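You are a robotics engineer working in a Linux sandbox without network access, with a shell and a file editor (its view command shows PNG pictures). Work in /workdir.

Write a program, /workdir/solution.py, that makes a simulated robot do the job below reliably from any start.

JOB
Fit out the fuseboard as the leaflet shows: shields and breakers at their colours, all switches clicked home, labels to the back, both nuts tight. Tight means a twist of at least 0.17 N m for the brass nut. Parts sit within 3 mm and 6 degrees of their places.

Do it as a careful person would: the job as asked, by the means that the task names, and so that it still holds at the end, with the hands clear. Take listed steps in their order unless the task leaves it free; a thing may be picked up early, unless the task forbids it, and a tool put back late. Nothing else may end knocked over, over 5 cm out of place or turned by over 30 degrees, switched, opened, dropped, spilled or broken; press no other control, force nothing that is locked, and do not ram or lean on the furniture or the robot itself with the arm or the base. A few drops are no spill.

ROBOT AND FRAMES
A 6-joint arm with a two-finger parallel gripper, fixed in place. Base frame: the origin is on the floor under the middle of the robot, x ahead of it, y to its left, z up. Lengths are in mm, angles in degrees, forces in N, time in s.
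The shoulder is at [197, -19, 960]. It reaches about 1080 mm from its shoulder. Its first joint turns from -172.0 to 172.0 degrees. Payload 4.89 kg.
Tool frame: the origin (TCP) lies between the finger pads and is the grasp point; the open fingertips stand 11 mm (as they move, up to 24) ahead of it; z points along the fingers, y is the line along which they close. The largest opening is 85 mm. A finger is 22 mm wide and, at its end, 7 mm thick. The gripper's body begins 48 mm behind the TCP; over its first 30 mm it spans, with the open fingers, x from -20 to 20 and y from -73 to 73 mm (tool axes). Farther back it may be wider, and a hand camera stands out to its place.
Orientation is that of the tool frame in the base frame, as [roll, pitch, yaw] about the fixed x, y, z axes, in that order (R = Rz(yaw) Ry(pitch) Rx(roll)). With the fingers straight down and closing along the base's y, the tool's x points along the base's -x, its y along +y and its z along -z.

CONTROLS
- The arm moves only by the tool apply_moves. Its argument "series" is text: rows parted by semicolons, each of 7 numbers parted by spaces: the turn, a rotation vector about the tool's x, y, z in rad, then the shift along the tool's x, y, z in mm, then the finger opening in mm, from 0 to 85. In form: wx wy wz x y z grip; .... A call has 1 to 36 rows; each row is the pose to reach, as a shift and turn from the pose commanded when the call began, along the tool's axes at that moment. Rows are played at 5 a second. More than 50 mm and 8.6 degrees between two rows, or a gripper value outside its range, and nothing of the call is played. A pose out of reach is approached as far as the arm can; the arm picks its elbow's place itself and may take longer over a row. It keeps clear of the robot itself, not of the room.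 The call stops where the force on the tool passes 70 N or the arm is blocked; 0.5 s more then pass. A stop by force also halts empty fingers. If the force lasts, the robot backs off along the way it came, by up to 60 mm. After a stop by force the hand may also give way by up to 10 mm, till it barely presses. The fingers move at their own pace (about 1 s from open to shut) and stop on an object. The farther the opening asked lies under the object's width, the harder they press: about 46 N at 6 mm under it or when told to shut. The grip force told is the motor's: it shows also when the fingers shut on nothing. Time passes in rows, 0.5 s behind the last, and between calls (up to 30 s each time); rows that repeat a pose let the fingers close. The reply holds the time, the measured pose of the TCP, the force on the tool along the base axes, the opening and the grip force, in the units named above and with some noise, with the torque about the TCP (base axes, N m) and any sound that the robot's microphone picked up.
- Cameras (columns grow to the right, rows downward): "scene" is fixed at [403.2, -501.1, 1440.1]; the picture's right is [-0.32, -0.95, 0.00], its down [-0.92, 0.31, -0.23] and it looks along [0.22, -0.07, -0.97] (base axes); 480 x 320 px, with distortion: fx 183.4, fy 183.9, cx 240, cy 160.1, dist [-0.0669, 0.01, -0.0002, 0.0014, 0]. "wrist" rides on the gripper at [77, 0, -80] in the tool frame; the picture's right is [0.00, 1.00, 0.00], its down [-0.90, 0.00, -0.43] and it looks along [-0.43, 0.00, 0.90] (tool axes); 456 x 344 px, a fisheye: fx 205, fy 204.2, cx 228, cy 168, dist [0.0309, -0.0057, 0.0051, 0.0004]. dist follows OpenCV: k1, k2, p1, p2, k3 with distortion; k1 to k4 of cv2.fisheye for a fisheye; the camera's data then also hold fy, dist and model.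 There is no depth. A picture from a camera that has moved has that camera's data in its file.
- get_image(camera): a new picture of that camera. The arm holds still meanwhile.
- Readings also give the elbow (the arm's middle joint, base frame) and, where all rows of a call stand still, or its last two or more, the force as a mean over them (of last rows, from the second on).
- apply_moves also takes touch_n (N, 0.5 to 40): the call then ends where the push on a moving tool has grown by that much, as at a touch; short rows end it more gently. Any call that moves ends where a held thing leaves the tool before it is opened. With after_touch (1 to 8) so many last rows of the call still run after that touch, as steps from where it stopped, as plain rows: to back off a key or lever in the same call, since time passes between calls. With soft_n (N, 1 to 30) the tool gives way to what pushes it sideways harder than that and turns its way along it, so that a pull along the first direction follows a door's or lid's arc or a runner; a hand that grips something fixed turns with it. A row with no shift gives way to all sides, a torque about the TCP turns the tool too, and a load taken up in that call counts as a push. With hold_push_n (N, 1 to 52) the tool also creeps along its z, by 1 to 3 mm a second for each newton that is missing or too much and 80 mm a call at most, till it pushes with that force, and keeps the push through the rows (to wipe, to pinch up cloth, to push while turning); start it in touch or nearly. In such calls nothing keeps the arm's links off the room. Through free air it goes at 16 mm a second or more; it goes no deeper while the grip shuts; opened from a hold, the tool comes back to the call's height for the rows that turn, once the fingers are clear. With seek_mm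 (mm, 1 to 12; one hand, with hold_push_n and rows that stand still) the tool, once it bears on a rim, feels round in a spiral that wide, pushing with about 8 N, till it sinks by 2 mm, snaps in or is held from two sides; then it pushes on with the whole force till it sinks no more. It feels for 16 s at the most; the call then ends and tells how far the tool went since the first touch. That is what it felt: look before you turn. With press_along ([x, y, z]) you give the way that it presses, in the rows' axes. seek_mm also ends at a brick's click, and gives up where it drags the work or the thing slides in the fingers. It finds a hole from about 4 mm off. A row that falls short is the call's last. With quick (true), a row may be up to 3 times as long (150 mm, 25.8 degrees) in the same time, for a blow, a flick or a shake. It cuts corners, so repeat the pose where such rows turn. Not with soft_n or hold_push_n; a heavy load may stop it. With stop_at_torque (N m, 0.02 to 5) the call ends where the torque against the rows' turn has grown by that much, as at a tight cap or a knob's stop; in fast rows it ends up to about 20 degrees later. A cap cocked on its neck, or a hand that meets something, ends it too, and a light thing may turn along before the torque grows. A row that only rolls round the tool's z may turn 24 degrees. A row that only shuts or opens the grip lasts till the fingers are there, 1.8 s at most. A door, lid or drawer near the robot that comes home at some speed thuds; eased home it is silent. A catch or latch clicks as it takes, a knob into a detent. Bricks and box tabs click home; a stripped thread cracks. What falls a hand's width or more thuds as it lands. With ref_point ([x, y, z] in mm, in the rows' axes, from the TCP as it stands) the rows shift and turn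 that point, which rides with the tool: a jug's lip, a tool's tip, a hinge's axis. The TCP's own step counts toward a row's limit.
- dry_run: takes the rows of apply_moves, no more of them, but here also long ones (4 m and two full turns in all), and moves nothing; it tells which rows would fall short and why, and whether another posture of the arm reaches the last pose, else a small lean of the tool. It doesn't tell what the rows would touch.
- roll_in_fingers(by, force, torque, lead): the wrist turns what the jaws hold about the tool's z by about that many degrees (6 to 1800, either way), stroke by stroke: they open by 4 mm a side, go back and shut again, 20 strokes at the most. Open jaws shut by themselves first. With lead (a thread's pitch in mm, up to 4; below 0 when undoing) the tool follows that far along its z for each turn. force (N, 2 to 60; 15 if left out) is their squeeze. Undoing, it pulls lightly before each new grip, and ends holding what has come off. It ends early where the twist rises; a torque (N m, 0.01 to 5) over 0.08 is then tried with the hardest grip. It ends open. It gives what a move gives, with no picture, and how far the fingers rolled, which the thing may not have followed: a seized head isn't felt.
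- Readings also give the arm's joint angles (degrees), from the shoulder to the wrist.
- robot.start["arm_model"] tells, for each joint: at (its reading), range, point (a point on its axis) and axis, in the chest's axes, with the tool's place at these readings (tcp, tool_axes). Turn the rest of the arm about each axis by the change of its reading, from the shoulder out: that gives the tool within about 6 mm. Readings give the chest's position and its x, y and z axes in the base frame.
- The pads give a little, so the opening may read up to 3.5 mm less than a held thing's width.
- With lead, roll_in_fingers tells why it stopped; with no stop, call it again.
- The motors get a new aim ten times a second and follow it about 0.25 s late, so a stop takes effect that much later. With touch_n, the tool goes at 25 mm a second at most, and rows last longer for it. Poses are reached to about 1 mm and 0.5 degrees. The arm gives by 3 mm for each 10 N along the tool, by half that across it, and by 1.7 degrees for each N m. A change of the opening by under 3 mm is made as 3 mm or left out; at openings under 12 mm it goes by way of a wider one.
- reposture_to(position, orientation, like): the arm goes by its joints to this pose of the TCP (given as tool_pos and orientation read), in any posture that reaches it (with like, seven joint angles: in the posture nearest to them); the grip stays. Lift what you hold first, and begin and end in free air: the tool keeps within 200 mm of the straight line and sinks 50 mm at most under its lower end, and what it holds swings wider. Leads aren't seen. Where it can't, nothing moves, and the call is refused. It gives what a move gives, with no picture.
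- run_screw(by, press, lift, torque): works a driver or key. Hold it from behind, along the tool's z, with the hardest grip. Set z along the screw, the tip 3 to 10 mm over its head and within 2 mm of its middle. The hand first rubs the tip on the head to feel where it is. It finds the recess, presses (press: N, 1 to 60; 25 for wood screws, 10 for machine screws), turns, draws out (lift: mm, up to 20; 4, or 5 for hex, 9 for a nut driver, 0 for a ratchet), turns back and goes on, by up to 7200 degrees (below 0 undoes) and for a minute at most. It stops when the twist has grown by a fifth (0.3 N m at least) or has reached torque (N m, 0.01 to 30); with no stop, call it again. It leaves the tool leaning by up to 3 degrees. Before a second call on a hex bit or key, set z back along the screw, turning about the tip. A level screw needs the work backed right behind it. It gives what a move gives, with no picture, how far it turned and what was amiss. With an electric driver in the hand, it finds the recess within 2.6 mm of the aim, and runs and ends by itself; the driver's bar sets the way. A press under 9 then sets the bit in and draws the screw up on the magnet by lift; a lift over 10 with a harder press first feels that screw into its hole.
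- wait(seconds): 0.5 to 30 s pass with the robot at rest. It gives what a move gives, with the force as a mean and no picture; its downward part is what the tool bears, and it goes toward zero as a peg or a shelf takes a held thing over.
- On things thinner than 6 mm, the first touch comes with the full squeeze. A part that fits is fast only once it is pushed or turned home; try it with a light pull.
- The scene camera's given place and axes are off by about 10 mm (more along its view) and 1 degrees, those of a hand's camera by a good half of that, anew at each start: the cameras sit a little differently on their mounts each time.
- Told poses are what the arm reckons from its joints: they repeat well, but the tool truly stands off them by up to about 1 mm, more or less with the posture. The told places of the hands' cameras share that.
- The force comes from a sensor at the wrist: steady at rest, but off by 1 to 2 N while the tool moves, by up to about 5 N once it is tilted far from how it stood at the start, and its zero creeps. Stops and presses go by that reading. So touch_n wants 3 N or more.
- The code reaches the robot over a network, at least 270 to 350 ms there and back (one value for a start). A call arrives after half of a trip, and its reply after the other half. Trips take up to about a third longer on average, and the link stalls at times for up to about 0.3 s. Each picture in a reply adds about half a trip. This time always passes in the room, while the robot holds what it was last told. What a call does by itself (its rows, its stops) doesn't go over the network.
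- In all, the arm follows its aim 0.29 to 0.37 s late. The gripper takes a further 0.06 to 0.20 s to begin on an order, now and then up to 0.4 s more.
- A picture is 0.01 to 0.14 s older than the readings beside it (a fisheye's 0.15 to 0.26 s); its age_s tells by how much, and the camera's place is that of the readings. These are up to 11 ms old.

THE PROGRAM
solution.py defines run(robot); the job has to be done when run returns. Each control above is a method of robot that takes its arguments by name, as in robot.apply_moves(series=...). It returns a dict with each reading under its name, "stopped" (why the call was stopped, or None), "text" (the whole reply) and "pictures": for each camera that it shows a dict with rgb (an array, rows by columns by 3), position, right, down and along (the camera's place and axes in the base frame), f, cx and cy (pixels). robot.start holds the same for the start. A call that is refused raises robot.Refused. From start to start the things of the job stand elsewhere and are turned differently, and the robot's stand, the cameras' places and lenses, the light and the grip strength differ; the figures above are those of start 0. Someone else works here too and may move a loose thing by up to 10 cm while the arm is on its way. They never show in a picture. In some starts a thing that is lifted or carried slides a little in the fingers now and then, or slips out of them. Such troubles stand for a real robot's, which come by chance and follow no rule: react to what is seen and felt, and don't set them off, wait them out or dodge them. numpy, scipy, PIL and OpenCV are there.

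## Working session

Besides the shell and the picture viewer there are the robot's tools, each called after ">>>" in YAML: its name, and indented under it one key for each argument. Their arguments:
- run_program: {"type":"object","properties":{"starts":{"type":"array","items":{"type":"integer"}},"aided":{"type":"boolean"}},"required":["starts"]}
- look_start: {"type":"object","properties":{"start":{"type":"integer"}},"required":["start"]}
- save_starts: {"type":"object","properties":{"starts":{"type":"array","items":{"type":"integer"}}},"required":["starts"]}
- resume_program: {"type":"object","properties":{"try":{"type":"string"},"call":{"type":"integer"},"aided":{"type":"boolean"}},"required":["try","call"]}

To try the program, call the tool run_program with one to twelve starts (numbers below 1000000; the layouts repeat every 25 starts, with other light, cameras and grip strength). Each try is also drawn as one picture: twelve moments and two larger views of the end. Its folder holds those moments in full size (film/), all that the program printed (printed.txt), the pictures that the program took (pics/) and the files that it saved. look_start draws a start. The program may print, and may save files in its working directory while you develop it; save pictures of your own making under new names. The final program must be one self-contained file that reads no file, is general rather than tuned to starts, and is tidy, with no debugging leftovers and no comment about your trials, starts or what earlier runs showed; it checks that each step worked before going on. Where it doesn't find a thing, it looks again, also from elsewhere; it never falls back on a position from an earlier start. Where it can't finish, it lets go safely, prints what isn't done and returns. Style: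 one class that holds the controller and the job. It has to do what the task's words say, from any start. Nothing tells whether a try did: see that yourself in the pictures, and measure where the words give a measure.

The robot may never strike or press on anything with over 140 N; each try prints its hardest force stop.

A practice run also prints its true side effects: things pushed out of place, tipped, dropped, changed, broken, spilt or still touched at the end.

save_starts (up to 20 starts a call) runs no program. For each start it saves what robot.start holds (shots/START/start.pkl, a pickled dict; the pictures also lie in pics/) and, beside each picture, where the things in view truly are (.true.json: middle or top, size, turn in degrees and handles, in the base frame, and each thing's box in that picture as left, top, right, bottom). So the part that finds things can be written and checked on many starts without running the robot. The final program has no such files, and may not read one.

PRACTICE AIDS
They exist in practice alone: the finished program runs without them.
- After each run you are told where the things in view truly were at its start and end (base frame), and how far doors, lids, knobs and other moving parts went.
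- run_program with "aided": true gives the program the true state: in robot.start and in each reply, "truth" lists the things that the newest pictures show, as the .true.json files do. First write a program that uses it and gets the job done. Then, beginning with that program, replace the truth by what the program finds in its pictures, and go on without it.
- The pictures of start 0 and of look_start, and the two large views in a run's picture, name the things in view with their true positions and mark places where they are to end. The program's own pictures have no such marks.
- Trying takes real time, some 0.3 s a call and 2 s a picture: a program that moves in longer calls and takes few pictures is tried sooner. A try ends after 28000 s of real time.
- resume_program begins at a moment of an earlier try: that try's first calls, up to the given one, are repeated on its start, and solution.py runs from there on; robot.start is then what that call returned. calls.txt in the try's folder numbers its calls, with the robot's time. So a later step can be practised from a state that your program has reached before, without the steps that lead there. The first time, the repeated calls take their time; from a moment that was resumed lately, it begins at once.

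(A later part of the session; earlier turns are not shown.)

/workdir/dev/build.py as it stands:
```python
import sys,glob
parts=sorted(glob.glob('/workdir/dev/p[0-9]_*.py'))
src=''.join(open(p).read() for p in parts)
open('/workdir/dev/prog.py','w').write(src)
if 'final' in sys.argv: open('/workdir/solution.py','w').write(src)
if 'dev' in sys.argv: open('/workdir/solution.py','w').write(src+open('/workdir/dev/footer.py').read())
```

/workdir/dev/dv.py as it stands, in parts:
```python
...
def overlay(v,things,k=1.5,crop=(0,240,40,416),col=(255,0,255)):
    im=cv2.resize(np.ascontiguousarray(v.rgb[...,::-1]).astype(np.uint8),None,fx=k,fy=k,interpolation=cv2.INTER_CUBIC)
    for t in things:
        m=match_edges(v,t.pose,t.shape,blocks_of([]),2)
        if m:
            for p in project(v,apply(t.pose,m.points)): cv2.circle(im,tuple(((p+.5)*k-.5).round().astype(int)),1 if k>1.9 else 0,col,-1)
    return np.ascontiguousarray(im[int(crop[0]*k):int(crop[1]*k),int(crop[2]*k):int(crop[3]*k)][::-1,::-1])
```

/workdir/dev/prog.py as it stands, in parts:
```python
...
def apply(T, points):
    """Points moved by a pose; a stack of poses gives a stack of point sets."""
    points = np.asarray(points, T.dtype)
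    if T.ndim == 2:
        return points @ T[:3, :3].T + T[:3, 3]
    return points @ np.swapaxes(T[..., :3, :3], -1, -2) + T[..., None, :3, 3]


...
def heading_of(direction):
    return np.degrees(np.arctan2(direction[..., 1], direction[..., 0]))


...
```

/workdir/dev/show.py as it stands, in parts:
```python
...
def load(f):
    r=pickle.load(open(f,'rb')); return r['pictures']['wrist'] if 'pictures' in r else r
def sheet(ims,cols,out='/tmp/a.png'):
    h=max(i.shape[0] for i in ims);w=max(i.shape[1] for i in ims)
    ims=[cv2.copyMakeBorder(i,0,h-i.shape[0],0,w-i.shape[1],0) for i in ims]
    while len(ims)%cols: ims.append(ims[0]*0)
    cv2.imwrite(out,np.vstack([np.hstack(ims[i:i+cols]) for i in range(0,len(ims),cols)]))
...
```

```bash
cd /workdir/dev; cat p3_vision.py
```

```text
# --------------------------------------------------------------------------------------- pictures

def view_of(picture, correction, gap):
    """A picture of the hand camera, with the camera's told pose corrected by its calibration."""
    axes = Rotation.from_matrix(np.array([picture['right'], picture['down'], picture['along']]).T).as_matrix()
    told = pose(axes, picture['position'])
    tool = told @ inv(CAMERA_MOUNT)
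    return Record(rgb=picture['rgb'].astype(np.float32), told=told, camera=told @ correction, tool=tool,
                  hand=placed(tool, np.vstack([finger_boxes(gap), PALM[:2]])), lens=np.r_[picture['dist'][::-1], 1],
                  focal=np.array([picture['f'], picture['fy']]), centre=np.array([picture['cx'], picture['cy']]))


def pixels_of(view, seen):
    """The pixels of points given in the camera's frame."""
    off_axis = np.hypot(seen[..., 0], seen[..., 1]) + 1e-6
    angle = np.arctan2(off_axis, seen[..., 2])
    scale = angle * np.polyval(view.lens.astype(seen.dtype), angle * angle) / off_axis
    return seen[..., :2] * scale[..., None] * view.focal.astype(seen.dtype) + view.centre.astype(seen.dtype)


def project(view, points):
    return pixels_of(view, apply(inv(view.camera), points))


def in_picture(view, pixels, border=3):
    height, width = view.rgb.shape[:2]
    offset = pixels - view.centre
    return (dot(offset, offset) < (width / 2 - 5 - border) ** 2) & (abs(pixels[..., 1] - height / 2) < height / 2 - border)


def rays_of(view, pixels):
    """Unit directions in the base frame through pixels."""
    plane = (pixels - view.centre) / view.focal
    radius, angles = norm(plane, axis=-1, keepdims=True) + 1e-9, np.linspace(0, 1.5, 200)
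    angle = np.interp(radius, angles * np.polyval(view.lens, angles ** 2), angles)
    return np.concatenate([plane / radius * np.sin(angle), np.cos(angle)], -1) @ view.camera[:3, :3].T


def sample(image, pixels):
    """An image's values at a table of pixels."""
    return cv2.remap(image, pixels.astype(np.float32), None, cv2.INTER_LINEAR, borderMode=cv2.BORDER_REPLICATE)


def reach_of(origin, rays, blocks, grown=0.0):
    """How far rays from one point go until they enter each block; infinite where they miss it."""
    axes = blocks[:, 6:].reshape(-1, 3, 3)
    middle, half = axes @ (blocks[:, :3] - origin)[..., None], np.maximum(blocks[:, 3:6, None] + grown, 0.3)
    slowness = 1 / ((axes @ rays.T).astype(np.float32) + 1e-9)
    middle, spread = middle.astype(np.float32) * slowness, half.astype(np.float32) * abs(slowness)
    near, far = (middle - spread).max(1), (middle + spread).min(1)
    return np.where((far > near) & (near > 0), near, np.inf)


def unhidden(view, points, blocks):
    """Which points neither the hand nor any of the blocks hides from the camera."""
    eye = view.camera[:3, 3]
    distance = norm(points - eye, axis=1)
    rays = (points - eye) / distance[:, None]
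    free = reach_of(eye, rays, view.hand, 1.0).min(0)
    return np.minimum(free, reach_of(eye, rays, blocks, -0.7).min(0, initial=np.inf)) > distance - 1


def colours_at(view, points, blocks=np.zeros((0, 15))):
    """The colours of those points that the view shows."""
    pixels = project(view, points)
    return sample(view.rgb, pixels[None])[0][in_picture(view, pixels) & unhidden(view, points, blocks)]


# ------------------------------------------------------------------------------- fitting by edges

def match_edges(view, T, shape, blocks, span):
    """The visible edge samples of a shape, each with the nearest strong edge of the picture across it."""
    edges, eye = shape.edges, apply(inv(T), view.camera[:3, 3])
    towards = eye - edges[:, :3]
    towards /= norm(towards, axis=1, keepdims=True)
    one, other = dot(towards, edges[:, 6:9]), dot(towards, edges[:, 9:12])
    edges = edges[np.where(edges[:, 12] > 0, one * other < 0, np.maximum(one, other) > 0.15)]
    points = apply(T, edges[:, :3])
    pixels = project(view, points)
    along = project(view, apply(T, edges[:, :3] + edges[:, 3:6])) - pixels
    length = norm(along, axis=1)
    solid = blocks if shape is NUT else np.vstack([blocks, placed(T, shape.boxes)])
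    keep = in_picture(view, pixels) & (length > 0.3) & unhidden(view, points, solid)
    if not keep.any():
        return None
    pixels, along = pixels[keep], along[keep] / length[keep, None]
    across, steps = along[:, ::-1] * (1, -1), np.arange(-span - 1.5, span + 1.6, 0.5)
    lines = pixels[:, None] + steps[:, None] * across[:, None]
    profile = sum(sample(view.rgb, lines + side * along[:, None]) for side in (-1, 0, 1)) / 3
    slope = 2 * norm(gaussian_filter1d(profile, 1.2, axis=1, order=1, mode='nearest'), axis=2)
    before, here, after = slope[:, :-2], slope[:, 1:-1], slope[:, 2:]
    peaks = np.where((here > before) & (here >= after), here, 0)
    best = np.arange(len(pixels)), (np.sqrt(peaks) * np.exp(-(steps[1:-1] / span) ** 2)).argmax(1)
    bend = np.minimum(before[best] - 2 * here[best] + after[best], -1e-6)
    offset = steps[1:-1][best[1]] + np.clip((before[best] - after[best]) / bend, -1, 1) / 4
    return Record(view=view, points=edges[keep, :3], pixels=pixels + offset[:, None] * across, across=across,
                  offset=offset, weight=np.clip(10 * peaks[best] / (profile.mean((1, 2)) + 30) - 0.15, 0, 1))


def misfit(match, seen):
    """How far a match's samples lie off their edges, for one or several poses in the camera's frame."""
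    return dot(pixels_of(match.view, apply(seen, match.points)) - match.pixels, match.across)


def robust_step(residuals, weights, drift, spread, span):
    """A Gauss-Newton step from residuals at a point (first row) and at small steps off it."""
    slopes, step = (residuals[1:] - residuals[0]) / NUDGE, np.zeros(len(drift))
    for _ in range(5):
        trust = slopes * weights / (1 + ((residuals[0] + step @ slopes) / (0.25 * span)) ** 2)
        step = -np.linalg.solve(trust @ slopes.T + np.diag(1 / spread ** 2), trust @ residuals[0] + drift / spread ** 2)
    return step


NUDGE = 0.01
NUDGES = twist(np.vstack([np.zeros(6), NUDGE * np.eye(6)]))


def fit_edges(views, T, shape, blocks, spans, spread=(5,) * 6):
    """A pose refined on the edges in some views, and the share of its edges that the views bear out.
    The spread tells how far it is expected to move along and about its own axes."""
    first, share = T, 0.0
    for span in spans:
        matches = [m for m in (match_edges(view, T, shape, blocks, span) for view in views) if m]
        if not matches:
            break
        residuals = np.hstack([misfit(m, inv(m.view.camera) @ T @ NUDGES) for m in matches])
        weights = np.hstack([m.weight for m in matches])
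        share = np.mean(np.sqrt(weights) * np.exp(-residuals[0] ** 2 / 2))
        T = T @ twist(robust_step(residuals, weights, untwist(inv(first) @ T), np.array(spread, float), span))
    return T, share


def calibrate(views, board, correction, spans):
    """The board's pose and the camera's correction that together fit views from several sides."""
    still = np.repeat(NUDGES[:1], 6, 0)
    board_nudges, camera_nudges = np.vstack([NUDGES, still]), np.vstack([NUDGES[:1], still, NUDGES[1:]])
    spread = np.array([5, 5, 5, 0.002, 0.002, 2, 5, 5, 5, 1, 1, 1])
    for span in spans:
        matches = [m for m in (match_edges(view, board, BOARD, blocks_of([]), span) for view in views) if m]
        residuals = np.hstack([misfit(m, inv(m.view.camera @ camera_nudges) @ board @ board_nudges) for m in matches])
        step = robust_step(residuals, np.hstack([m.weight for m in matches]), np.zeros(12), spread, span)
        board, correction = board @ twist(step[:6]), correction @ twist(step[6:])
        for view in views:
            view.camera = view.told @ correction
    return board, correction, np.mean(abs(residuals[0]) < 1)


# ------------------------------------------------------------------------------- finding the board

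SWATCHES = np.c_[POCKETS, np.full(6, SWATCH_ROW), np.full(6, BOARD_TOP)]
PLAIN_TOP = np.array([(x, y, BOARD_TOP) for x in range(-150, 151, 20) for y in (-40, 40)])
BESIDE_BOARD = np.array([(x, y, 0) for x in range(-180, 181, 20) for y in (-105, -160)]
                        + [(x, y, 0) for x in (-200, 200) for y in range(-80, 81, 20)])


def blobs_of(strength, levels):
    """The weighted middles of the patches where a map passes one of some levels."""
    found, (rows, columns) = [], np.indices(strength.shape)
    for cut in levels:
        count, labels = cv2.connectedComponents((strength > cut).astype(np.uint8))
        x, y, mass = (np.bincount(labels.ravel(), (v * (strength - cut)).ravel(), count) for v in (columns, rows, 1))
        middles = [np.array([x[k], y[k]]) / mass[k] for k in range(1, count) if mass[k] > 0.15]
        found += [middle for middle in middles if all(norm(middle - other) > 2 for other in found)]
    return found


def spot_board(view):
    """The board's pose from its row of swatches in one view, checked on its edges; or None."""
    r, g, b = np.moveaxis(view.rgb / (view.rgb.max(-1, keepdims=True) + 30), -1, 0)
    greens, blues = blobs_of(g - np.maximum(r, b), (0.12, 0.04)), blobs_of(b - (r + g) / 2, (0.22, 0.1))
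    best = (0.5, None)
    for pair in itertools.product(greens, blues):
        rays = rays_of(view, np.array(pair))
        green, blue = rays / -rays[:, 2:]
        drop = (POCKETS[3] - POCKETS[0]) / (norm(blue - green) + 1e-6)
        if rays[:, 2].max() > -0.3 or not 100 < drop < 600:
            continue
        board = pose(turn('z', heading_of(blue - green)), view.camera[:3, 3] + drop * green) @ shift(*-SWATCHES[0])
        _, red, yellow, _, orange, _ = sample(view.rgb, project(view, apply(board, SWATCHES))[None])[0]
        if red[0] < 1.25 * red[1] or yellow[1] < 1.15 * yellow[2] or orange[0] < 1.15 * orange[2]:
            continue
        top, mat = (colours_at(view, apply(board, points)).mean(1) for points in (PLAIN_TOP, BESIDE_BOARD))
        if min(len(top), len(mat)) > 8 and np.percentile(top, 20) > 1.1 * np.percentile(mat, 65):
            board, share = fit_edges([view], board, BOARD, blocks_of([]), (4, 3, 2, 2), (8, 8, 8, 0.5, 0.5, 2))
            best = max(best, (share, board), key=lambda option: option[0])
    return best[1]


def rough_calibration(sightings):
    """The board's pose and the camera's correction that agree best with its poses in single views."""
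    marks = np.array([(x, y, BOARD_TOP) for x in (-100, 100) for y in (-56, 30)])

    def unpack(x):
        return level(sightings[0][1]) @ twist(np.r_[x[:3], 0, 0, x[3]]), twist(x[4:])

    def residuals(x):
        board, correction = unpack(x)
        errors = [pixels_of(view, apply(inv(view.told @ correction) @ board, marks)) - project(view, apply(seen, marks))
                  for view, seen in sightings]
        return np.r_[np.ravel(errors), x[4:7] / 12, x[7:]]

    return unpack(least_squares(residuals, np.zeros(10), loss='soft_l1').x)
```

```bash
cd /workdir/dev; cat p4_search.py; cat dv.py t_find.py all.sh
```

```text
# ------------------------------------------------------------------------------- finding the parts

MAT = np.array([(x, y, 0) for x in range(-360, 361, 20) for y in range(-225, 91, 20)])
SURE, LIKELY = 0.72, 0.6
ANY_HUE = (-999, 999, 1)
# Each look of a material: what lies behind it, then hue, saturation and brightness against the mat
# as lowest value, highest value and the softness of those limits.
LOOKS = {
    'green': [('any', (100, 155, 10), (0.2, 2, 0.08), (0.3, 9, 0.1))],
    'red': [('any', (-15, 10.5, 4), (0.36, 2, 0.08), (0.55, 9, 0.1))],
    'yellow': [('any', (40.5, 66, 2.5), (0.3, 2, 0.04), (0.85, 9, 0.1)), ('mat', (38, 66, 3), (0.2, 2, 0.05), (0.8, 9, 0.1))],
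    'blue': [('any', (200, 240, 8), (0.24, 2, 0.08), (0.4, 9, 0.1))],
    'orange': [('any', (11, 28, 2.5), (0.32, 2, 0.06), (1.08, 9, 0.12)), ('mat', (11, 31, 3), (0.45, 2, 0.2), (0.8, 9, 0.1))],
    'white': [('any', ANY_HUE, (-1, 0.14, 0.04), (1.15, 9, 0.15))],
    'dark': [('any', ANY_HUE, (-1, 0.14, 0.05), (-1, 0.72, 0.2)), ('any', (19, 330, 5), (-1, 2, 1), (-1, 0.6, 0.15)),
             ('mat', ANY_HUE, (-1, 2, 1), (-1, 0.62, 0.2)), ('stand', ANY_HUE, (-1, 0.42, 0.1), (-1, 0.85, 0.15))],
    'brass': [('any', (37.5, 58, 2), (0.4, 2, 0.08), (0.5, 9, 0.1)), ('mat', (34, 58, 3), (0.2, 2, 0.08), (0.45, 9, 0.1))],
    'grey': [('any', ANY_HUE, (-1, 0.14, 0.05), (1.0, 9, 0.3)), ('table', ANY_HUE, (-1, 0.16, 0.05), (0.6, 9, 0.15)),
             ('stand', ANY_HUE, (-1, 0.14, 0.05), (0.7, 9, 0.15))],
    'brown': [('any', (14, 29.5, 2.5), (0.27, 2, 0.06), (0.2, 1.2, 0.1))],
    'purple': [('any', (262, 315, 8), (0.2, 2, 0.08), (0.4, 9, 0.1))],
}


def depth_of(view, blocks):
    """The distance to the nearest block at each pixel."""
    depth = np.full(view.rays.shape[:2], np.inf, np.float32)
    corners = corners_of(blocks)
    outlines = project(view, np.concatenate([corners, (corners + corners[:, [1, 3, 0, 2, 5, 7, 4, 6]]) / 2], 1))
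    for block, outline in zip(blocks, outlines):
        (left, top), (right, bottom) = np.maximum(outline.min(0) - 6, 0), np.maximum(outline.max(0) + 7, 0)
        patch = np.s_[int(top):int(bottom), int(left):int(right)]
        rays = view.rays[patch]
        reach = reach_of(view.camera[:3, 3], rays.reshape(-1, 3), block[None]).reshape(rays.shape[:2])
        depth[patch] = np.minimum(depth[patch], reach)
    return depth


def prepare(view, board, grey):
    """Work out what the fixed things hide in a view, and its colours against the mat's grey.
    The grey of an earlier view serves where this one shows too little of the mat."""
    pixels = np.dstack(np.indices(view.rgb.shape[:2])[::-1])
    view.rays = rays_of(view, pixels).astype(np.float32)
    fixed = placed(board, np.vstack([BOARD.boxes, TRAY.boxes[1:]]))
    view.blind = ~in_picture(view, pixels) | np.isfinite(depth_of(view, view.hand + np.r_[0, 0, 0, 1, 1, 1, [0] * 9]))
    view.depth = depth_of(view, fixed)
    stand, over_mat = np.isfinite(view.depth), np.isfinite(depth_of(view, placed(board, box(373, (-236, 98), (-1, 0))[None])))
    view.behind = {'stand': stand, 'mat': over_mat & ~stand, 'table': ~over_mat & ~stand}
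    mat = colours_at(view, apply(board, MAT), fixed) + 5
    if grey is not None:
        balanced = mat / grey
        mat = mat[np.ptp(balanced, axis=1) < 0.13 * balanced.max(1)]
    elif len(mat):
        mat = mat[mat[:, 2] / mat[:, 0] > np.percentile(mat[:, 2] / mat[:, 0], 55)]
    view.grey = np.median(mat[mat[:, 1] >= np.percentile(mat[:, 1], 40)], 0) if len(mat) > 12 else grey
    hue, saturation, value = cv2.split(cv2.cvtColor(cv2.GaussianBlur((view.rgb + 5) / view.grey.astype(np.float32),
                                                                     (0, 0), 0.6), cv2.COLOR_RGB2HSV))
    view.features, view.maps = ((hue + 30) % 360 - 30, saturation, value), {}
    return view


def material_map(view, material):
    """From -1 to 1, how well each pixel suits a material."""
    if material not in view.maps:
        if material == 'label':
            fits = [material_map(view, colour) for colour in COLOURS]
        else:
            fits = []
            for behind, *limits in LOOKS[material]:
                fit = np.min([np.minimum(x - low, high - x) / soft for x, (low, high, soft) in zip(view.features, limits)], 0)
                fits.append(fit if behind == 'any' else np.where(view.behind[behind], fit, -1))
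        view.maps[material] = np.clip(np.max(fits, 0), -1, 1).astype(np.float32)
    return view.maps[material]


def edge_maps(view):
    """For six directions, how much each pixel looks like an edge that runs that way."""
    if 'edges' not in view.maps:
        tone = cv2.GaussianBlur(np.log(view.rgb + 30), (0, 0), 0.9)
        dx, dy = (cv2.Sobel(tone, -1, *order, scale=0.125) for order in ((1, 0), (0, 1)))
        xx, xy, yy = (cv2.transform(a * b, np.full((1, 3), 1 / 3)) for a, b in ((dx, dx), (dx, dy), (dy, dy)))
        across = [np.sqrt(abs(float(s * s) * xx - float(2 * s * c) * xy + float(c * c) * yy)) for c, s, _ in spokes(12)[:6]]
        ridges = [np.tanh(np.maximum(across[k] - across[k - 3] - 0.004, 0) / 0.035) for k in range(6)]
        view.maps['edges'] = [cv2.GaussianBlur(m, (0, 0), 1.0) - 0.7 * cv2.blur(m, (15, 15)) for m in ridges]
    return view.maps['edges']


def evidence_for(view, shape, others):
    """The edge maps and those of a shape's materials, one under the other, without what other things
    account for."""
    used, layer = np.unique(shape.skin[:, 7].astype(int), return_inverse=True)
    theirs = depth_of(view, others)
    taken = cv2.dilate((theirs < view.depth).astype(np.uint8), np.ones((3, 3), np.uint8)) > 0
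    maps = [np.where(taken, np.minimum(m, 0), m) for m in (material_map(view, MATERIALS[k]) for k in used)]
    depth = np.where(view.blind, 0, np.minimum(np.minimum(view.depth, theirs), 1e4)).astype(np.float32)
    main = np.maximum(maps[list(used).index(MATERIALS.index(shape.material))], np.minimum(np.max(maps, 0), 0.4))
    return Record(view=view, maps=np.vstack(edge_maps(view) + maps), depth=depth, layer=6 + layer, main=main)


def sight(clue, seen, eyes, shape, places):
    """Pixels and distances of a shape's samples for a stack of poses, and how much each one counts."""
    points = apply(seen, places)
    distance = np.sqrt(np.einsum('ijk,ijk->ij', points, points))
    pixels = np.clip(pixels_of(clue.view, points), 0, np.float32(clue.depth.shape[::-1]) - 1)
    weight = (cv2.remap(clue.depth, pixels, None, cv2.INTER_NEAREST) > distance - 3) * (200 / np.maximum(distance, 130)) ** 2
    body, outer = np.float32(shape.boxes[0]), ~inside(places, shape.boxes[0], 0.1)
    if outer.any() and shape is not COVER:
        slowness = 1 / (eyes[:, None] - places[outer] + 1e-6)
        middle, spread = (body[:3] - places[outer]) * slowness, body[3:] * abs(slowness)
        near = np.maximum.reduce(np.moveaxis(middle - spread, -1, 0).copy())
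        weight[:, outer] *= (near < 0) | (near > np.minimum.reduce(np.moveaxis(middle + spread, -1, 0).copy()))
    return pixels, distance, weight


def tally(clues, poses, shape, every=1):
    """For each pose: how much of the area seen suits the shape's materials, that area, how much of
    the edge length seen lies on edges, and that length."""
    skin, edges = np.float32(shape.skin[::every]), np.float32(shape.edges[::every])
    sums = np.zeros((4, len(poses)))
    for clue in clues:
        seen, height = np.float32(inv(clue.view.camera) @ poses), len(clue.depth)
        eyes = -(seen[:, None, :3, 3] @ seen[:, :3, :3])[:, 0]
        pixels, distance, weight = sight(clue, seen, eyes, shape, skin[:, :3])
        area = weight * skin[:, 6] * np.maximum(eyes @ skin[:, 3:6].T - dot(skin[:, :3], skin[:, 3:6]), 0) / distance
        pixels[..., 1] += height * clue.layer[::every]
        sums[:2] += dot(area, sample(clue.maps, pixels)), area.sum(1)

        pixels, distance, weight = sight(clue, seen, eyes, shape, edges[:, :3])
        one, other = (eyes @ edges[:, k:k + 3].T - dot(edges[:, :3], edges[:, k:k + 3]) for k in (6, 9))
        dx, dy = np.moveaxis(pixels_of(clue.view, apply(seen, edges[:, :3] + edges[:, 3:6])) - pixels, -1, 0)
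        shows = np.where(edges[:, 12] > 0, one * other < 0, np.maximum(one, other) > 0.1 * distance)
        length = weight * shows * edges[:, 13] * np.minimum(np.hypot(dx, dy) * distance / 200, 1)
        pixels[..., 1] += height * (np.rint(np.arctan2(dy, dx) * (6 / np.pi)) % 6)
        sums[2:] += dot(length, sample(clue.maps, pixels)), length.sum(1)
    return every * sums


def climb(score, poses, steps, axes=range(6), arm=25.0):
    """Move each pose uphill on a score, in shrinking steps along and about its own axes."""
    probes, best = np.eye(6)[list(axes)] * np.r_[1, 1, 1, [57.3 / arm] * 3], score(poses)
    for step in steps:
        tried = poses[:, None] @ twist(step * np.vstack([probes, -probes]))
        values = score(tried.reshape(-1, 4, 4)).reshape(len(poses), -1)
        plus, minus = np.split(values, 2, 1)
        bend = np.maximum(2 * best[:, None] - plus - minus, abs(plus - minus).max(1, keepdims=True) / 3 + 1e-6)
        joint = poses @ twist(step * np.clip((plus - minus) / (2 * bend), -1, 1) @ probes)
        tried = np.concatenate([poses[:, None], joint[:, None], tried], 1)
        values = np.c_[best, score(joint), values]
        poses, best = tried[np.arange(len(poses)), values.argmax(1)], values.max(1)
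    return poses, best


def seeds_for(clues, points, count):
    """The points, well apart, at which most views show a shape's main material."""
    total, weight = np.full(len(points), -0.5), np.full(len(points), 0.5)
    for clue in clues:
        blurred = cv2.GaussianBlur(clue.main, (0, 0), 3) - 0.5 * (cv2.blur(clue.main, (71, 71)) + 1)
        distance = norm(points - clue.view.camera[:3, 3], axis=1)
        column, row = np.clip(project(clue.view, points).round().astype(int), 0, np.array(blurred.shape[::-1]) - 1).T
        seen = (clue.depth[row, column] > distance) * (250 / np.maximum(distance, 200)) ** 2
        total, weight = total + seen * blurred[row, column], weight + seen
    rating, seeds = total / weight, []
    while len(seeds) < count and rating.max() > -0.1:
        seeds.append(points[rating.argmax()])
        rating[norm((points - seeds[-1]) * (1, 1, 0.6), axis=1) < 20] = -1
    return np.array(seeds)


def nearest_views(views, point, count):
    """The views that show a point best."""
    showing = [view for view in views if in_picture(view, project(view, point), 12)
               and not view.blind[tuple(project(view, point)[::-1].astype(int))]]
    return sorted(showing, key=lambda view: norm(view.camera[:3, 3] - point))[:count]


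def sunk(board, poses, shape):
    """How far poses put a shape's body into the table or the fixed things."""
    body = shape.boxes[0]
    points = apply(inv(board) @ poses, body[:3] + body[3:] * np.vstack([CORNERS, EYE, -EYE]) * (0.8 if shape is NUT else 1))
    depth = (FIXED[:, 3:] - abs(points[:, :, None] - FIXED[:, :3])).min(-1).max(-1)
    return np.maximum(np.maximum(depth, TABLE - points[..., 2]).max(1) - 2, 0)


def best_of(poses, values, count, mm):
    """The best poses that differ from each other by some distance or a like turn."""
    chosen, values = [], values.copy()
    while len(chosen) < count and np.isfinite(values.max()):
        chosen.append(poses[values.argmax()])
        values[norm((poses - chosen[-1])[:, :3] * (20, 20, 20, 1), axis=(1, 2)) < mm] = -np.inf
    return np.array(chosen)


def locate(clues, board, shape, blocks, starts, rough=True):
    """The best fit of a shape that can be reached from some starting poses, with its marks of quality."""
    def score(poses, every=1):
        suited, area, edged, length = tally(clues, poses, shape, every)
        return suited + 14 * (edged - 0.28 * length) - (0.04 * area + 40) * sunk(board, poses, shape)

    def sparse(poses):
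        return score(poses, 1 if shape is NUT else 3)

    arm, values, options = min(norm(shape.boxes[0, 3:]), 90), sparse(starts), []
    for keep, steps in ((30, (7, 5)), (12, (4, 4, 3)), (6, (2.5, 2)))[0 if rough else 1:]:
        starts, values = climb(sparse, best_of(starts, values, keep, 2 * steps[0]), steps, arm=arm)
    starts = best_of(starts, values, 3, 5)
    if shape.kind in ('breaker', 'main', 'nut'):
        middle = shift(*shape.boxes[0, :3])
        starts = np.vstack([starts, starts[0] @ middle @ twist(180 * np.eye(6)[3:]) @ inv(middle)])
    for T in best_of(*climb(score, starts, (2, 1.5, 1), arm=arm), 3, 4):
        T, share = fit_edges([clue.view for clue in clues], T, shape, blocks, (3, 2.5, 2, 1.5, 1.5))
        suited, area, edged, length = tally(clues, T[None], shape)[:, 0]
        quality = (suited / (area + 100) + 2 * edged / (length + 20) + share) / 3 - sunk(board, T[None], shape)[0] / 30
        options.append(Record(shape=shape, pose=T, quality=quality, merit=score(T[None])[0]))
    return max(options, key=lambda option: option.merit)


def stances_at(point, shape):
    """Poses of a shape in all its stances and headings, with its body's middle at or near a point."""
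    headings = turn('z', np.arange(0, shape.turns, 20)[:, None])
    rotations = np.vstack([headings @ stance for stance in shape.stances])
    offsets = np.vstack([np.zeros(3), 0.4 * norm(shape.boxes[0, 3:]) * spokes(6)])
    return (pose(rotations[:, None], point + offsets) @ shift(*-shape.boxes[0, :3])).reshape(-1, 4, 4)


def search(views, board, shape, others, points, count=1):
    """Up to so many things of a shape, best first, whose bodies lie near some of the points."""
    found, tries = [], 4 * count + 4
    while tries > 0 and sum(thing.quality > SURE for thing in found) < count:
        blocks = blocks_of(others + [thing for thing in found if thing.quality > LIKELY])
        clues = {id(view): evidence_for(view, shape, blocks) for view in views}
        seeds = seeds_for(clues.values(), points, tries)
        tries = len(seeds)
        for seed in seeds:
            tries, points = tries - 1, points[norm((points - seed) * (1, 1, 0.6), axis=1) > 16]
            near = [clues[id(view)] for view in nearest_views(views, seed, 5)]
            if len(near) > 1:
                solid = np.vstack([placed(board, FIXED), blocks])
                found.append(locate(near, board, shape, solid, stances_at(seed, shape)))
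                if found[-1].quality > LIKELY:
                    break
    return sorted(found, key=lambda thing: -thing.quality)
from prog import *
import prog,pickle,time
from show import sheet
CAL=pickle.load(open('/workdir/data/cal.pkl','rb'))
def load(s):
    d=pickle.load(open('/workdir/data/s%d.pkl'%s,'rb')); B,c=CAL[s]
    V={n:view_of(p,c,85) for n,p in d['views'] if p}
    return B,V,d['truth']
def shape_for(kind,mat): return {'breaker':BREAKER,'main':MAIN,'nut':NUT,'cover':COVER,'bin':SCRAP_BIN}.get(kind) or SHIELDS[COLOURS.index(mat)]
def overlay(v,things,k=1.5,crop=(0,240,40,416),col=(255,0,255)):
    im=cv2.resize(np.ascontiguousarray(v.rgb[...,::-1]).astype(np.uint8),None,fx=k,fy=k,interpolation=cv2.INTER_CUBIC)
    for t in things:
        m=match_edges(v,t.pose,t.shape,blocks_of([]),2)
        if m:
            for p in project(v,apply(t.pose,m.points)): cv2.circle(im,tuple(((p+.5)*k-.5).round().astype(int)),1 if k>1.9 else 0,col,-1)
    return np.ascontiguousarray(im[int(crop[0]*k):int(crop[1]*k),int(crop[2]*k):int(crop[3]*k)][::-1,::-1])
from dv import *
import sys
np.set_printoptions(linewidth=200,suppress=True)
G=np.array([(x,y,z) for x in range(-480,400,8) for y in range(-256,180,8) for z in (5,20,35,50) if y<130 or x<-200])
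res={}
for s in eval(sys.argv[1]):
    B,V,tr=load(s); t0=time.time(); g=None; views=[]
    for n,v in V.items():
        if n.startswith('sur') or n in('cal0','cal4'): prepare(v,B,g); g=v.grey; views.append(v)
    line=[]; known=[]
    for nm,sh,cnt in [('breaker',BREAKER,6),('main',MAIN,1)]+[(c+' shield',SHIELDS[i],1) for i,c in enumerate(COLOURS)]+[('nut',NUT,2)]:
        f=search(views,B,sh,known,apply(B,G),cnt); T=[t for t in tr if nm in t['name']]
        o=[]
        for r in f[:cnt+1]:
            t=min(T,key=lambda t:norm(r.pose[:3,3]-t['centre'])); e=norm(r.pose[:3,3]-t['centre']); a=abs(lean(r.pose[:3,2])-t['tilt'])
            if 'shield' in nm: a=min(a,abs(180-lean(r.pose[:3,2])-t['tilt']))
            o.append(('%.0f'%(100*r.quality))+('' if e<2.5 and a<7 else '!%.0f/%.0f'%(e,a)))
        known+=[r for r in f[:cnt] if r.quality>LIKELY]
        line.append(nm[0]+':'+' '.join(o))
    print(s,'%.0fs'%(time.time()-t0),' | '.join(line),flush=True)
    pickle.dump([(k.shape.kind,k.shape.material,k.pose) for k in known],open('../data/f%d.pkl'%s,'wb'))
export OMP_NUM_THREADS=1 OPENBLAS_NUM_THREADS=1; cd /workdir/dev; python build.py; (python $1 'range(0,25,2)' $2 > /tmp/o1 2>&1 &  python $1 'range(1,25,2)' $2 > /tmp/o2 2>&1; wait); sort -s -n -k1,1 /tmp/o1 /tmp/o2
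```

```bash
cd /workdir/dev; cat survey_sol.py; cat lib0.py; cat show.py; ls ../runs; ls ../start0/pics; python - <<'E'
import pickle
d=pickle.load(open('/workdir/data/s0.pkl','rb'))
for t in d['truth']: print(t)
print([n for n,p in d['views']])
E
```

```text
import sys, pickle, time
sys.path.insert(0,'/workdir/dev')
from p1_geometry import *
from lib0 import Arm
def run(robot):
    a=Arm(robot); t0=time.time()
    th=robot.start['truth']
    c=[t for t in th if t['name']=='cover frame'][0]['centre']
    k=np.round((np.array([c[0]-305,c[1]+506])@turn('z',-135)[:2,:2])/50)*50
    B=pose(turn('z',-135),(305,-506,751))@shift(k[0],k[1]+161,0)
    out=[]
    def look(name,T):
        q=joints_for(T)
        if not allowed(q): out.append((name,None)); return
        P=list(joint_line(joints_for(a.cmd),q)); P+=[P[-1]]
        while P:
            c,P=P[:36],P[36:]
            r=robot.apply_moves(series=a.rows(c,[85]*len(c))); a.cmd=c[-1]
            if 'reach' in r['text']: print(name,r['text'][-150:])
        out.append((name,robot.get_image(camera='wrist')['pictures']['wrist']))
    p=a.cmd[:3,3]-ARM_ROOT; az=max(-80,np.degrees(np.arctan2(p[1],p[0])))
    look('search',pose(turn('z',az),ARM_ROOT)@camera_at((440,0,220),180,15))
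    for n,(pos,h,t) in enumerate([((-70,-70,260),-90,0),((0,-190,210),-90,30),((60,-40,240),0,0),((170,-40,200),0,25),((70,-70,260),-90,0),((-60,-40,240),-180,0),((-170,-40,200),-180,25)]):
        look('cal%d'%n,B@camera_at(pos,h,t))
    for n,(pos,h,t) in enumerate([((-210,-30,220),-90,0),((-370,-30,220),-90,0),((-370,-190,220),-90,0),((-210,-190,220),-90,0),((0,-200,240),-90,0),((210,-200,220),-90,0),((350,-200,220),-90,0),((340,-100,220),-90,12),((210,-70,220),-90,8)]):
        look('sur%d'%n,B@camera_at(pos,h,t))
    pickle.dump(dict(views=out,B=B,truth=th),open('survey.pkl','wb'))
    print([n for n,p in out if p is None],round(time.time()-t0))
import numpy as np, pickle, os, time
from scipy.spatial.transform import Rotation as Rot
def T_(R,p):
    T=np.eye(4); T[:3,:3]=R; T[:3,3]=p; return T
def pose_of(r):
    return T_(Rot.from_euler('xyz',r['orientation'],degrees=True).as_matrix(),r['tool_pos'])
def rz(a): return Rot.from_euler('z',a,degrees=True).as_matrix()
def rx(a): return Rot.from_euler('x',a,degrees=True).as_matrix()
def ry(a): return Rot.from_euler('y',a,degrees=True).as_matrix()
inv=np.linalg.inv
DOWN=np.diag([1.,-1,-1])
class Arm:
    def __init__(s,robot):
        s.r=robot; s.last=robot.start; s.cmd=pose_of(robot.start); s.grip=min(85,robot.start['finger_gap']); s.n=0
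    def rows(s,poses,grips):
        out=[]
        for P,g in zip(poses,grips):
            D=inv(s.cmd)@P
            out.append(' '.join('%.5f'%v for v in Rot.from_matrix(D[:3,:3]).as_rotvec())+' '+' '.join('%.3f'%v for v in D[:3,3])+' %.2f'%g)
        return '; '.join(out)
    def path(s,A,B,step=45,ang=8):
        w=Rot.from_matrix(A[:3,:3].T@B[:3,:3]).as_rotvec()
        n=int(max(1,np.ceil(np.linalg.norm(B[:3,3]-A[:3,3])/step),np.ceil(np.degrees(np.linalg.norm(w))/ang)))
        return [T_(A[:3,:3]@Rot.from_rotvec(w*k/n).as_matrix(),A[:3,3]+(B[:3,3]-A[:3,3])*k/n) for k in range(1,n+1)]
    def go(s,*targets,grip=None,step=45,ang=8,hold=1,**kw):
        if grip is not None: s.grip=grip
        P=[];A=s.cmd
        for B in targets:
            P+=s.path(A,B,step,ang);A=B
        P+=[A]*hold
        while P:
            c,P=P[:36],P[36:]
            s.last=s.r.apply_moves(series=s.rows(c,[s.grip]*len(c)),**kw)
            s.cmd=c[-1]
            if s.last['stopped']:
                print('STOPPED',s.last['stopped']); s.cmd=pose_of(s.last); break
        return s.last
    def shot(s,name,cam='wrist'):
        r=s.r.get_image(camera=cam)
        pickle.dump(r,open(name+'.pkl','wb'))
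        return r
def ik(T):
    R=T[:3,:3]; z=R[:,2]; W=T[:3,3]-242*z-[60,0,960]
    q1=np.arctan2(W[1],W[0])-np.arcsin(134/np.hypot(W[0],W[1]))
    f=np.array([np.cos(q1),np.sin(q1),0]); l=np.array([-f[1],f[0],0])
    d=np.cross(z,l); d/=np.linalg.norm(d); q6=np.arccos(z@l)
    q7=np.arctan2(np.cross(-d,R[:,0])@z,-d@R[:,0])
    A=W-100*d; r,h=A@f,A[2]; c=(r*r+h*h-425**2-392**2)/(2*425*392)
    if c>1: return None
    q4=np.arccos(c); q2=np.arctan2(r,h)-np.arctan2(392*np.sin(q4),425+392*c)
    phi=np.arctan2(d@f,d[2]); phi=(phi+np.pi/2)%(2*np.pi)-np.pi/2
    return np.degrees([q1,q2,q4,q2+q4+np.pi/2-phi,q6,q7])
import pickle,cv2,numpy as np,sys
def load(f):
    r=pickle.load(open(f,'rb')); return r['pictures']['wrist'] if 'pictures' in r else r
def sheet(ims,cols,out='/tmp/a.png'):
    h=max(i.shape[0] for i in ims);w=max(i.shape[1] for i in ims)
    ims=[cv2.copyMakeBorder(i,0,h-i.shape[0],0,w-i.shape[1],0) for i in ims]
    while len(ims)%cols: ims.append(ims[0]*0)
    cv2.imwrite(out,np.vstack([np.hstack(ims[i:i+cols]) for i in range(0,len(ims),cols)]))
if __name__=='__main__':
    d=sys.argv[1]; ims=[]
    for n in sys.argv[2:]:
        im=load('%s/%s.pkl'%(d,n))['rgb'][:230,50:406][::-1,::-1,::-1]
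        im=cv2.resize(im,None,fx=2.2,fy=2.2,interpolation=cv2.INTER_CUBIC); cv2.putText(im,n,(5,20),0,.7,(0,255,0),2); ims.append(im)
    sheet(ims,2)
003_start8
004_start0
005_start0
006_start0
007_start0
008_start0
009_start0
010_start0
011_start0
011_start1
011_start10
011_start11
011_start2
011_start3
011_start4
011_start5
011_start6
011_start7
011_start8
011_start9
012_start12
012_start13
012_start14
012_start15
012_start16
012_start17
012_start18
012_start19
012_start20
012_start21
012_start22
012_start23
013_start24
013_start3
000_scene.json
000_scene.png
000_wrist.json
000_wrist.png
{'name': 'green shield', 'centre': [618.0, -297.0, 758.0], 'size': [26.0, 58.0, 14.0], 'yaw': -105.0, 'tilt': 0, 'foot_top_z': [751.0, 765.0]}
{'name': 'red shield', 'centre': [526.0, -408.0, 758.0], 'size': [26.0, 58.0, 14.0], 'yaw': -135.0, 'tilt': 0, 'foot_top_z': [751.0, 765.0]}
{'name': 'yellow shield', 'centre': [451.0, -281.0, 758.0], 'size': [26.0, 58.0, 14.0], 'yaw': 111.0, 'tilt': 0, 'foot_top_z': [751.0, 765.0]}
{'name': 'blue shield', 'centre': [559.0, -233.0, 758.0], 'size': [26.0, 58.0, 14.0], 'yaw': -1.0, 'tilt': 0, 'foot_top_z': [751.0, 765.0]}
{'name': 'orange shield', 'centre': [568.0, -366.0, 758.0], 'size': [26.0, 58.0, 14.0], 'yaw': -135.0, 'tilt': 0, 'foot_top_z': [751.0, 765.0]}
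{'name': 'white shield', 'centre': [471.0, -355.0, 758.0], 'size': [26.0, 58.0, 14.0], 'yaw': 146.0, 'tilt': 0, 'foot_top_z': [751.0, 765.0]}
{'name': 'cover frame', 'centre': [305.0, -506.0, 757.0], 'size': [330.0, 98.0, 12.0], 'yaw': -135.0, 'tilt': 0, 'foot_top_z': [751.0, 763.0]}
{'name': 'green-labelled breaker', 'centre': [200.0, -805.0, 787.0], 'size': [24.0, 52.0, 67.0], 'yaw': -135.0, 'tilt': 0, 'foot_top_z': [754.0, 821.0]}
{'name': 'red-labelled breaker', 'centre': [103.0, -640.0, 763.0], 'size': [24.0, 52.0, 67.0], 'yaw': -99.0, 'tilt': 90, 'foot_top_z': [751.0, 775.0]}
{'name': 'yellow-labelled breaker', 'centre': [157.0, -847.0, 787.0], 'size': [24.0, 52.0, 67.0], 'yaw': -135.0, 'tilt': 0, 'foot_top_z': [754.0, 821.0]}
{'name': 'blue-labelled breaker', 'centre': [25.0, -681.0, 763.0], 'size': [24.0, 52.0, 67.0], 'yaw': 126.0, 'tilt': 90, 'foot_top_z': [751.0, 775.0]}
{'name': 'orange-labelled breaker', 'centre': [115.0, -720.0, 787.0], 'size': [24.0, 52.0, 67.0], 'yaw': -135.0, 'tilt': 0, 'foot_top_z': [754.0, 821.0]}
{'name': 'white-labelled breaker', 'centre': [242.0, -763.0, 787.0], 'size': [24.0, 52.0, 67.0], 'yaw': -135.0, 'tilt': 0, 'foot_top_z': [754.0, 821.0]}
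{'name': 'main switch block', 'centre': [699.0, -465.0, 770.0], 'size': [38.0, 52.0, 72.0], 'yaw': -45.0, 'tilt': 90, 'foot_top_z': [751.0, 789.0]}
{'name': 'brass nut', 'centre': [588.0, -474.0, 761.0], 'size': [25.0, 25.0, 21.0], 'yaw': -33.0, 'tilt': 0, 'foot_top_z': [751.0, 772.0]}
{'name': 'brass nut', 'centre': [684.0, -532.0, 752.0], 'size': [25.0, 25.0, 21.0], 'yaw': -137.0, 'tilt': 88, 'foot_top_z': [734.0, 770.0]}
['search', 'cal0', 'cal1', 'cal2', 'cal3', 'cal4', 'cal5', 'cal6', 'sur0', 'sur1', 'sur2', 'sur3', 'sur4', 'sur5', 'sur6', 'sur7', 'sur8']
```

View /workdir/start0/pics/000_scene.png

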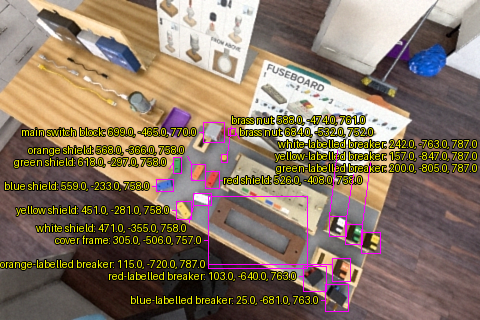

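```bash
cd /workdir/dev; python build.py; python - <<'E'
from dv import *
for s in range(25):
    B,V,tr=load(s); o=[]
    for t in tr:
        p=apply(inv(B),np.array(t['centre'])); n=t['name']
        k='B' if 'breaker' in n else 'M' if 'main' in n else 'N' if 'nut' in n else 'S' if 'shield' in n else 'C'
        yaw=(t['yaw']-heading_of(B[:3,0])+180)%360-180
        if t['tilt']>3 or k in 'MC' or (k=='B' and abs(p[2]-36)>2): o.append('%s%s(%d,%d,%d y%d t%d)'%(k,n[0] if k in 'BS' else '',*p.round(),yaw,t['tilt']))
    print(s,len(tr),' '.join(o))
E
```

```text
0 16 C(0,-161,6 y0 t0) Br(238,-209,12 y36 t90) Bb(322,-235,12 y-98 t90) M(-308,88,19 y90 t90) N(-250,125,1 y-1 t88)
1 16 Sg(-391,-94,2 y-5 t42) Sb(-386,-209,5 y-22 t26) C(0,-160,6 y0 t0) Br(218,-214,12 y116 t90) Bb(305,-218,12 y75 t90) M(-391,57,16 y-179 t85) N(-252,118,1 y175 t88)
2 16 C(0,-161,6 y0 t0) Br(214,-94,35 y26 t5) Bo(319,-228,12 y128 t90) M(-303,96,19 y89 t90)
3 16 C(0,-160,6 y0 t0) Bb(370,-207,12 y53 t90) Bo(277,-231,12 y-77 t90) M(-390,34,17 y-179 t108)
4 16 Sg(-395,-70,3 y68 t14) Sb(-395,-149,2 y95 t13) C(0,-160,6 y0 t0) Br(263,-228,12 y-58 t90) Bb(342,-220,12 y88 t90) M(-318,91,19 y84 t90)
5 16 C(1,-160,6 y0 t0) Br(216,-204,12 y26 t90) Bb(331,-223,12 y-161 t90) M(-336,134,8 y74 t90)
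6 16 Sb(-385,-201,7 y68 t19) C(1,-161,7 y0 t0) Br(217,-217,13 y109 t90) Bb(318,-231,13 y-75 t90) Bo(294,-108,37 y154 t13) M(-369,95,20 y130 t90) N(-315,119,2 y-174 t88)
7 16 Sg(-392,-46,4 y-33 t18) C(1,-161,6 y0 t0) Bo(286,-210,12 y84 t90) M(-325,31,41 y0 t0)
8 16 Sg(-393,-51,4 y104 t15) C(1,-160,6 y0 t0) Bb(338,-212,12 y97 t90) Bo(269,-215,12 y-166 t90) M(-347,102,19 y85 t90)
9 16 Sg(-392,-69,2 y-9 t45) C(0,-160,6 y0 t0) Br(258,-210,12 y47 t90) M(-343,87,21 y90 t98)
10 16 C(0,-161,6 y0 t0) Br(236,-81,12 y101 t90) Bb(364,-209,12 y-12 t90) M(-346,120,16 y90 t99)
11 16 Sg(-385,-76,5 y108 t20) Sb(-388,-156,2 y172 t34) C(0,-161,5 y0 t0) Br(214,-213,11 y102 t90) Bo(274,-205,11 y68 t90) M(-379,65,18 y176 t90)
12 16 Sg(-389,-56,5 y-110 t17) C(0,-161,6 y0 t0) Br(233,-204,12 y104 t90) Bb(324,-222,12 y21 t90) Bo(253,-89,33 y93 t0) M(-375,78,19 y164 t90)
13 16 C(0,-161,6 y0 t0) Br(193,-197,14 y-63 t95) Bo(297,-219,12 y88 t90) M(-273,63,19 y57 t90)
14 16 Sg(-391,-74,3 y-147 t18) Sb(-391,-159,4 y-78 t16) C(-2,-172,6 y8 t0) Br(232,-212,12 y45 t90) Bb(341,-204,12 y84 t90) Bo(307,-81,12 y83 t90) M(-307,26,40 y-121 t0)
15 16 Sb(-389,-183,5 y159 t25) C(0,-159,7 y0 t0) Bo(254,-229,13 y93 t90) M(-393,53,17 y179 t72)
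16 16 Sg(-384,-63,6 y-131 t22) Sb(-384,-172,6 y-106 t20) C(-15,-153,6 y-174 t0) Bb(356,-87,12 y60 t90) Bo(300,-234,12 y-101 t90) M(-392,84,16 y-179 t106)
17 16 Sg(-391,-53,5 y-142 t18) C(0,-161,7 y0 t0) Br(163,-154,25 y-175 t90) Bb(342,-86,13 y92 t90) Bo(296,-202,13 y75 t90) M(-308,93,21 y90 t98)
18 16 C(0,-161,6 y0 t0) Br(204,-201,12 y85 t90) Bb(329,-222,12 y-170 t90) M(-299,-41,27 y-82 t65)
19 16 C(-1,-161,6 y0 t0) Bo(277,-228,12 y97 t90) M(-369,87,19 y120 t90)
20 16 Sg(-384,-59,6 y78 t21) Sb(-395,-192,3 y114 t14) C(0,-161,6 y0 t0) Br(228,-89,35 y162 t4) M(-336,95,19 y95 t90)
21 16 Sg(-392,-74,5 y137 t17) C(33,-159,7 y3 t0) Bo(266,-212,13 y-164 t90) M(-390,47,18 y179 t88)
22 16 C(0,-160,7 y0 t0) Br(271,-215,13 y-160 t90) Bo(288,-81,23 y-55 t69) M(-272,66,20 y83 t90)
23 16 C(1,-160,7 y0 t0) Bb(353,-201,13 y52 t90) Bo(278,-213,13 y60 t90) M(-262,120,16 y90 t101)
24 16 Sg(-384,-117,7 y-99 t20) Sb(-388,-190,5 y146 t21) C(0,-160,7 y0 t0) Bb(336,-209,13 y63 t90) Bo(257,-222,13 y-39 t90) M(-387,9,19 y-179 t110)
```

```bash
cd /workdir/dev; python - <<'E'
from dv import *
ims=[]
for s in (3,8,14,17,18,22):
    B,V,tr=load(s)
    for n in ('sur1' if s in (3,14,18) else 'sur5','sur0' if s in (3,14,18) else 'sur8'):
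        if n in V:
            im=overlay(V[n],[],1.3); cv2.putText(im,'%d %s'%(s,n),(5,20),0,.6,(0,255,0),2); ims.append(im)
sheet(ims,4)
E
```

```text
(no output)
```

View /tmp/a.png

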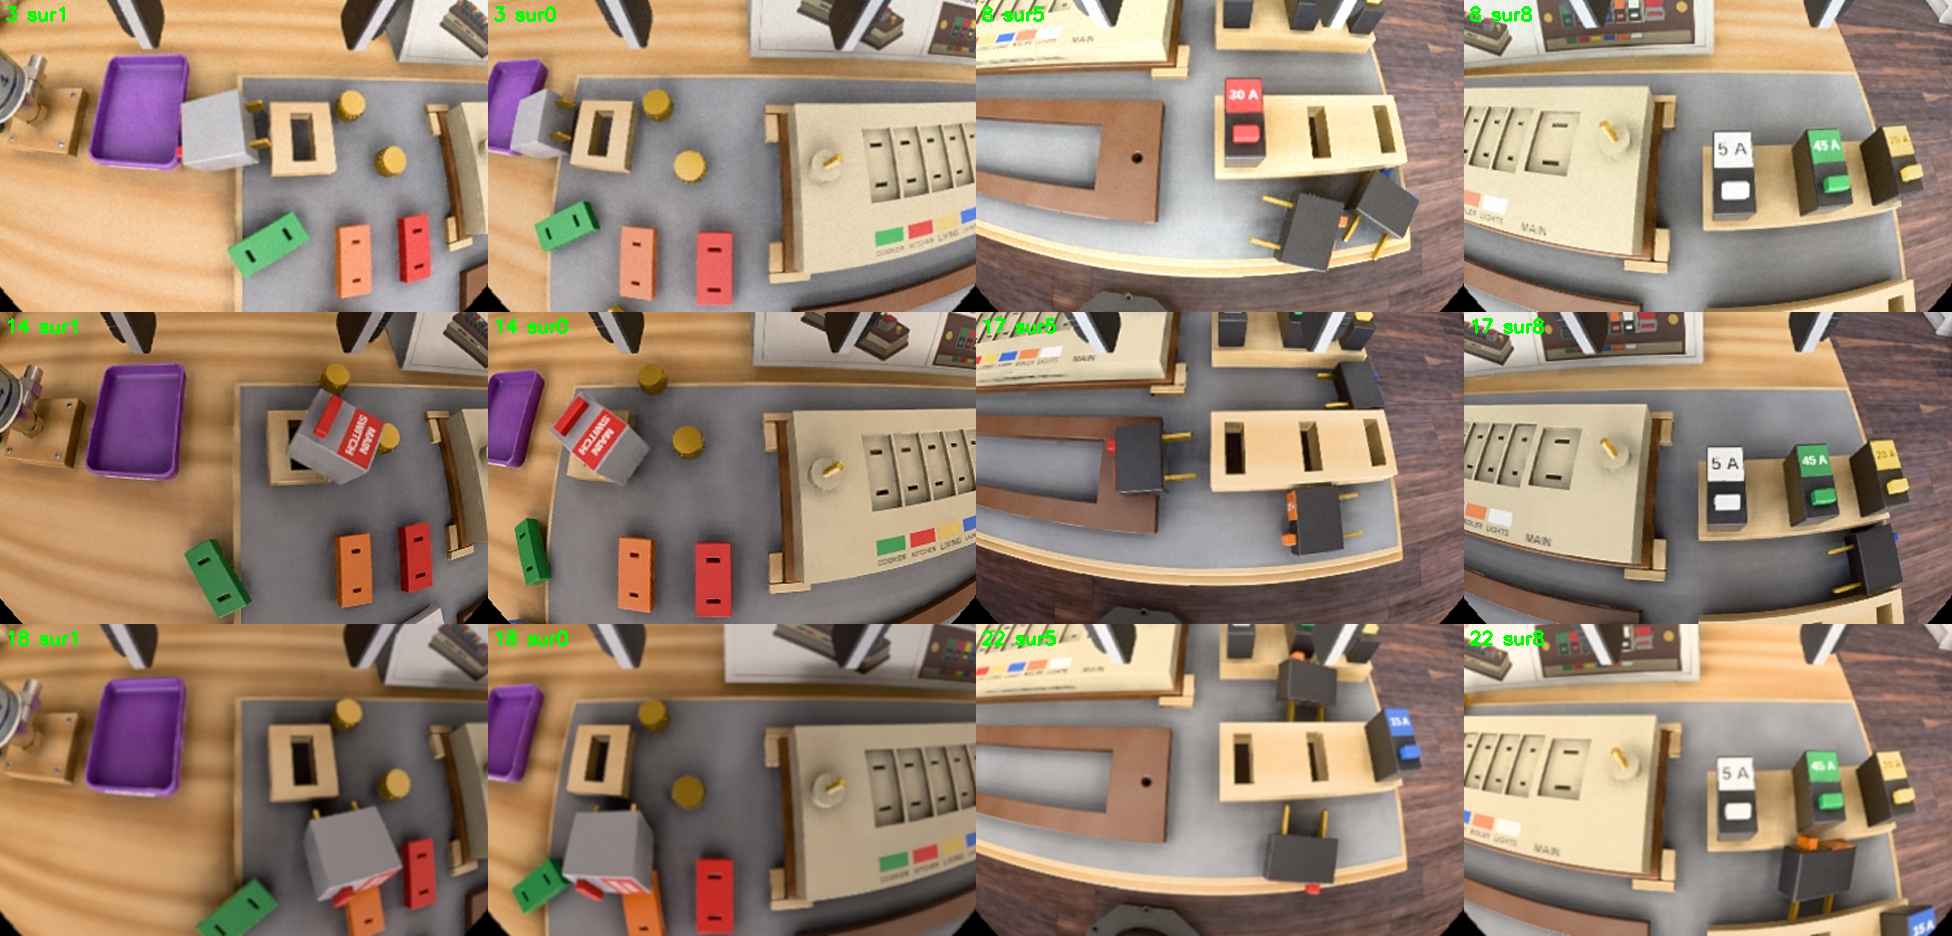

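```bash
cd /workdir; ls runs/010_start0 | head -30; cat dev/ex.py | head -80; grep -h -o "the force on the tool changed[^|]*" runs/0{08,09,10}_start0/printed.txt | sort | uniq -c | sort -rn | cut -c1-420 | head -3; tail -25 runs/010_start0/printed.txt | cut -c1-420
```

```text
c0.pkl
c1.pkl
c2.pkl
c3.pkl
c4.pkl
c5.pkl
calls.txt
film.png
log.txt
n0.pkl
n1.pkl
n2.pkl
printed.txt
solution.py
from lib0 import *
B=T_(rz(-135),[305,-506,751.3])@T_(np.eye(3),[0,161,0])
def tip(g): return 11+np.sqrt(57.5**2-(g/2-5.5)**2)-44
def P(x,y,z,yaw=0): return B@T_(rz(yaw)@DOWN,[x,y,z])
class Ex(Arm):
    def say(a,tag):
        r=a.last; M=inv(B)@pose_of(r); e=Rot.from_matrix(M[:3,:3]@DOWN).as_rotvec(degrees=True)
        extra=[l for l in r['text'].split('\n') if l.split(':')[0] not in ('time','tool_pos','orientation','contact_force','mean force','wrist_torque','finger_gap','gripper_force','joint angles','elbow','chest position','chest axes',"joints allow a turn about the tool's z of")]
        print(tag,'t%.0f'%r['time'],M[:3,3].round(1),e.round(1),'F',(B[:3,:3].T@r.get('mean force',r['contact_force'])).round(1),'M',(B[:3,:3].T@r['wrist_torque']).round(2),'g',r['finger_gap'],r['gripper_force'],*extra,file=a.log,flush=True)
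    def sync(a): a.cmd=pose_of(a.last)
      1 the force on the tool changed by as much as was asked; the commanded pose now lies on the row's line, as far along as the tool got
STOPPED stopped in row 13: the force on the tool changed by as much as was asked; the commanded pose now lies on the row's line, as far along as the tool got
STOPPED stopped in row 3: it sank and bears again, or is held from two sides; the commanded pose is now the measured one
```

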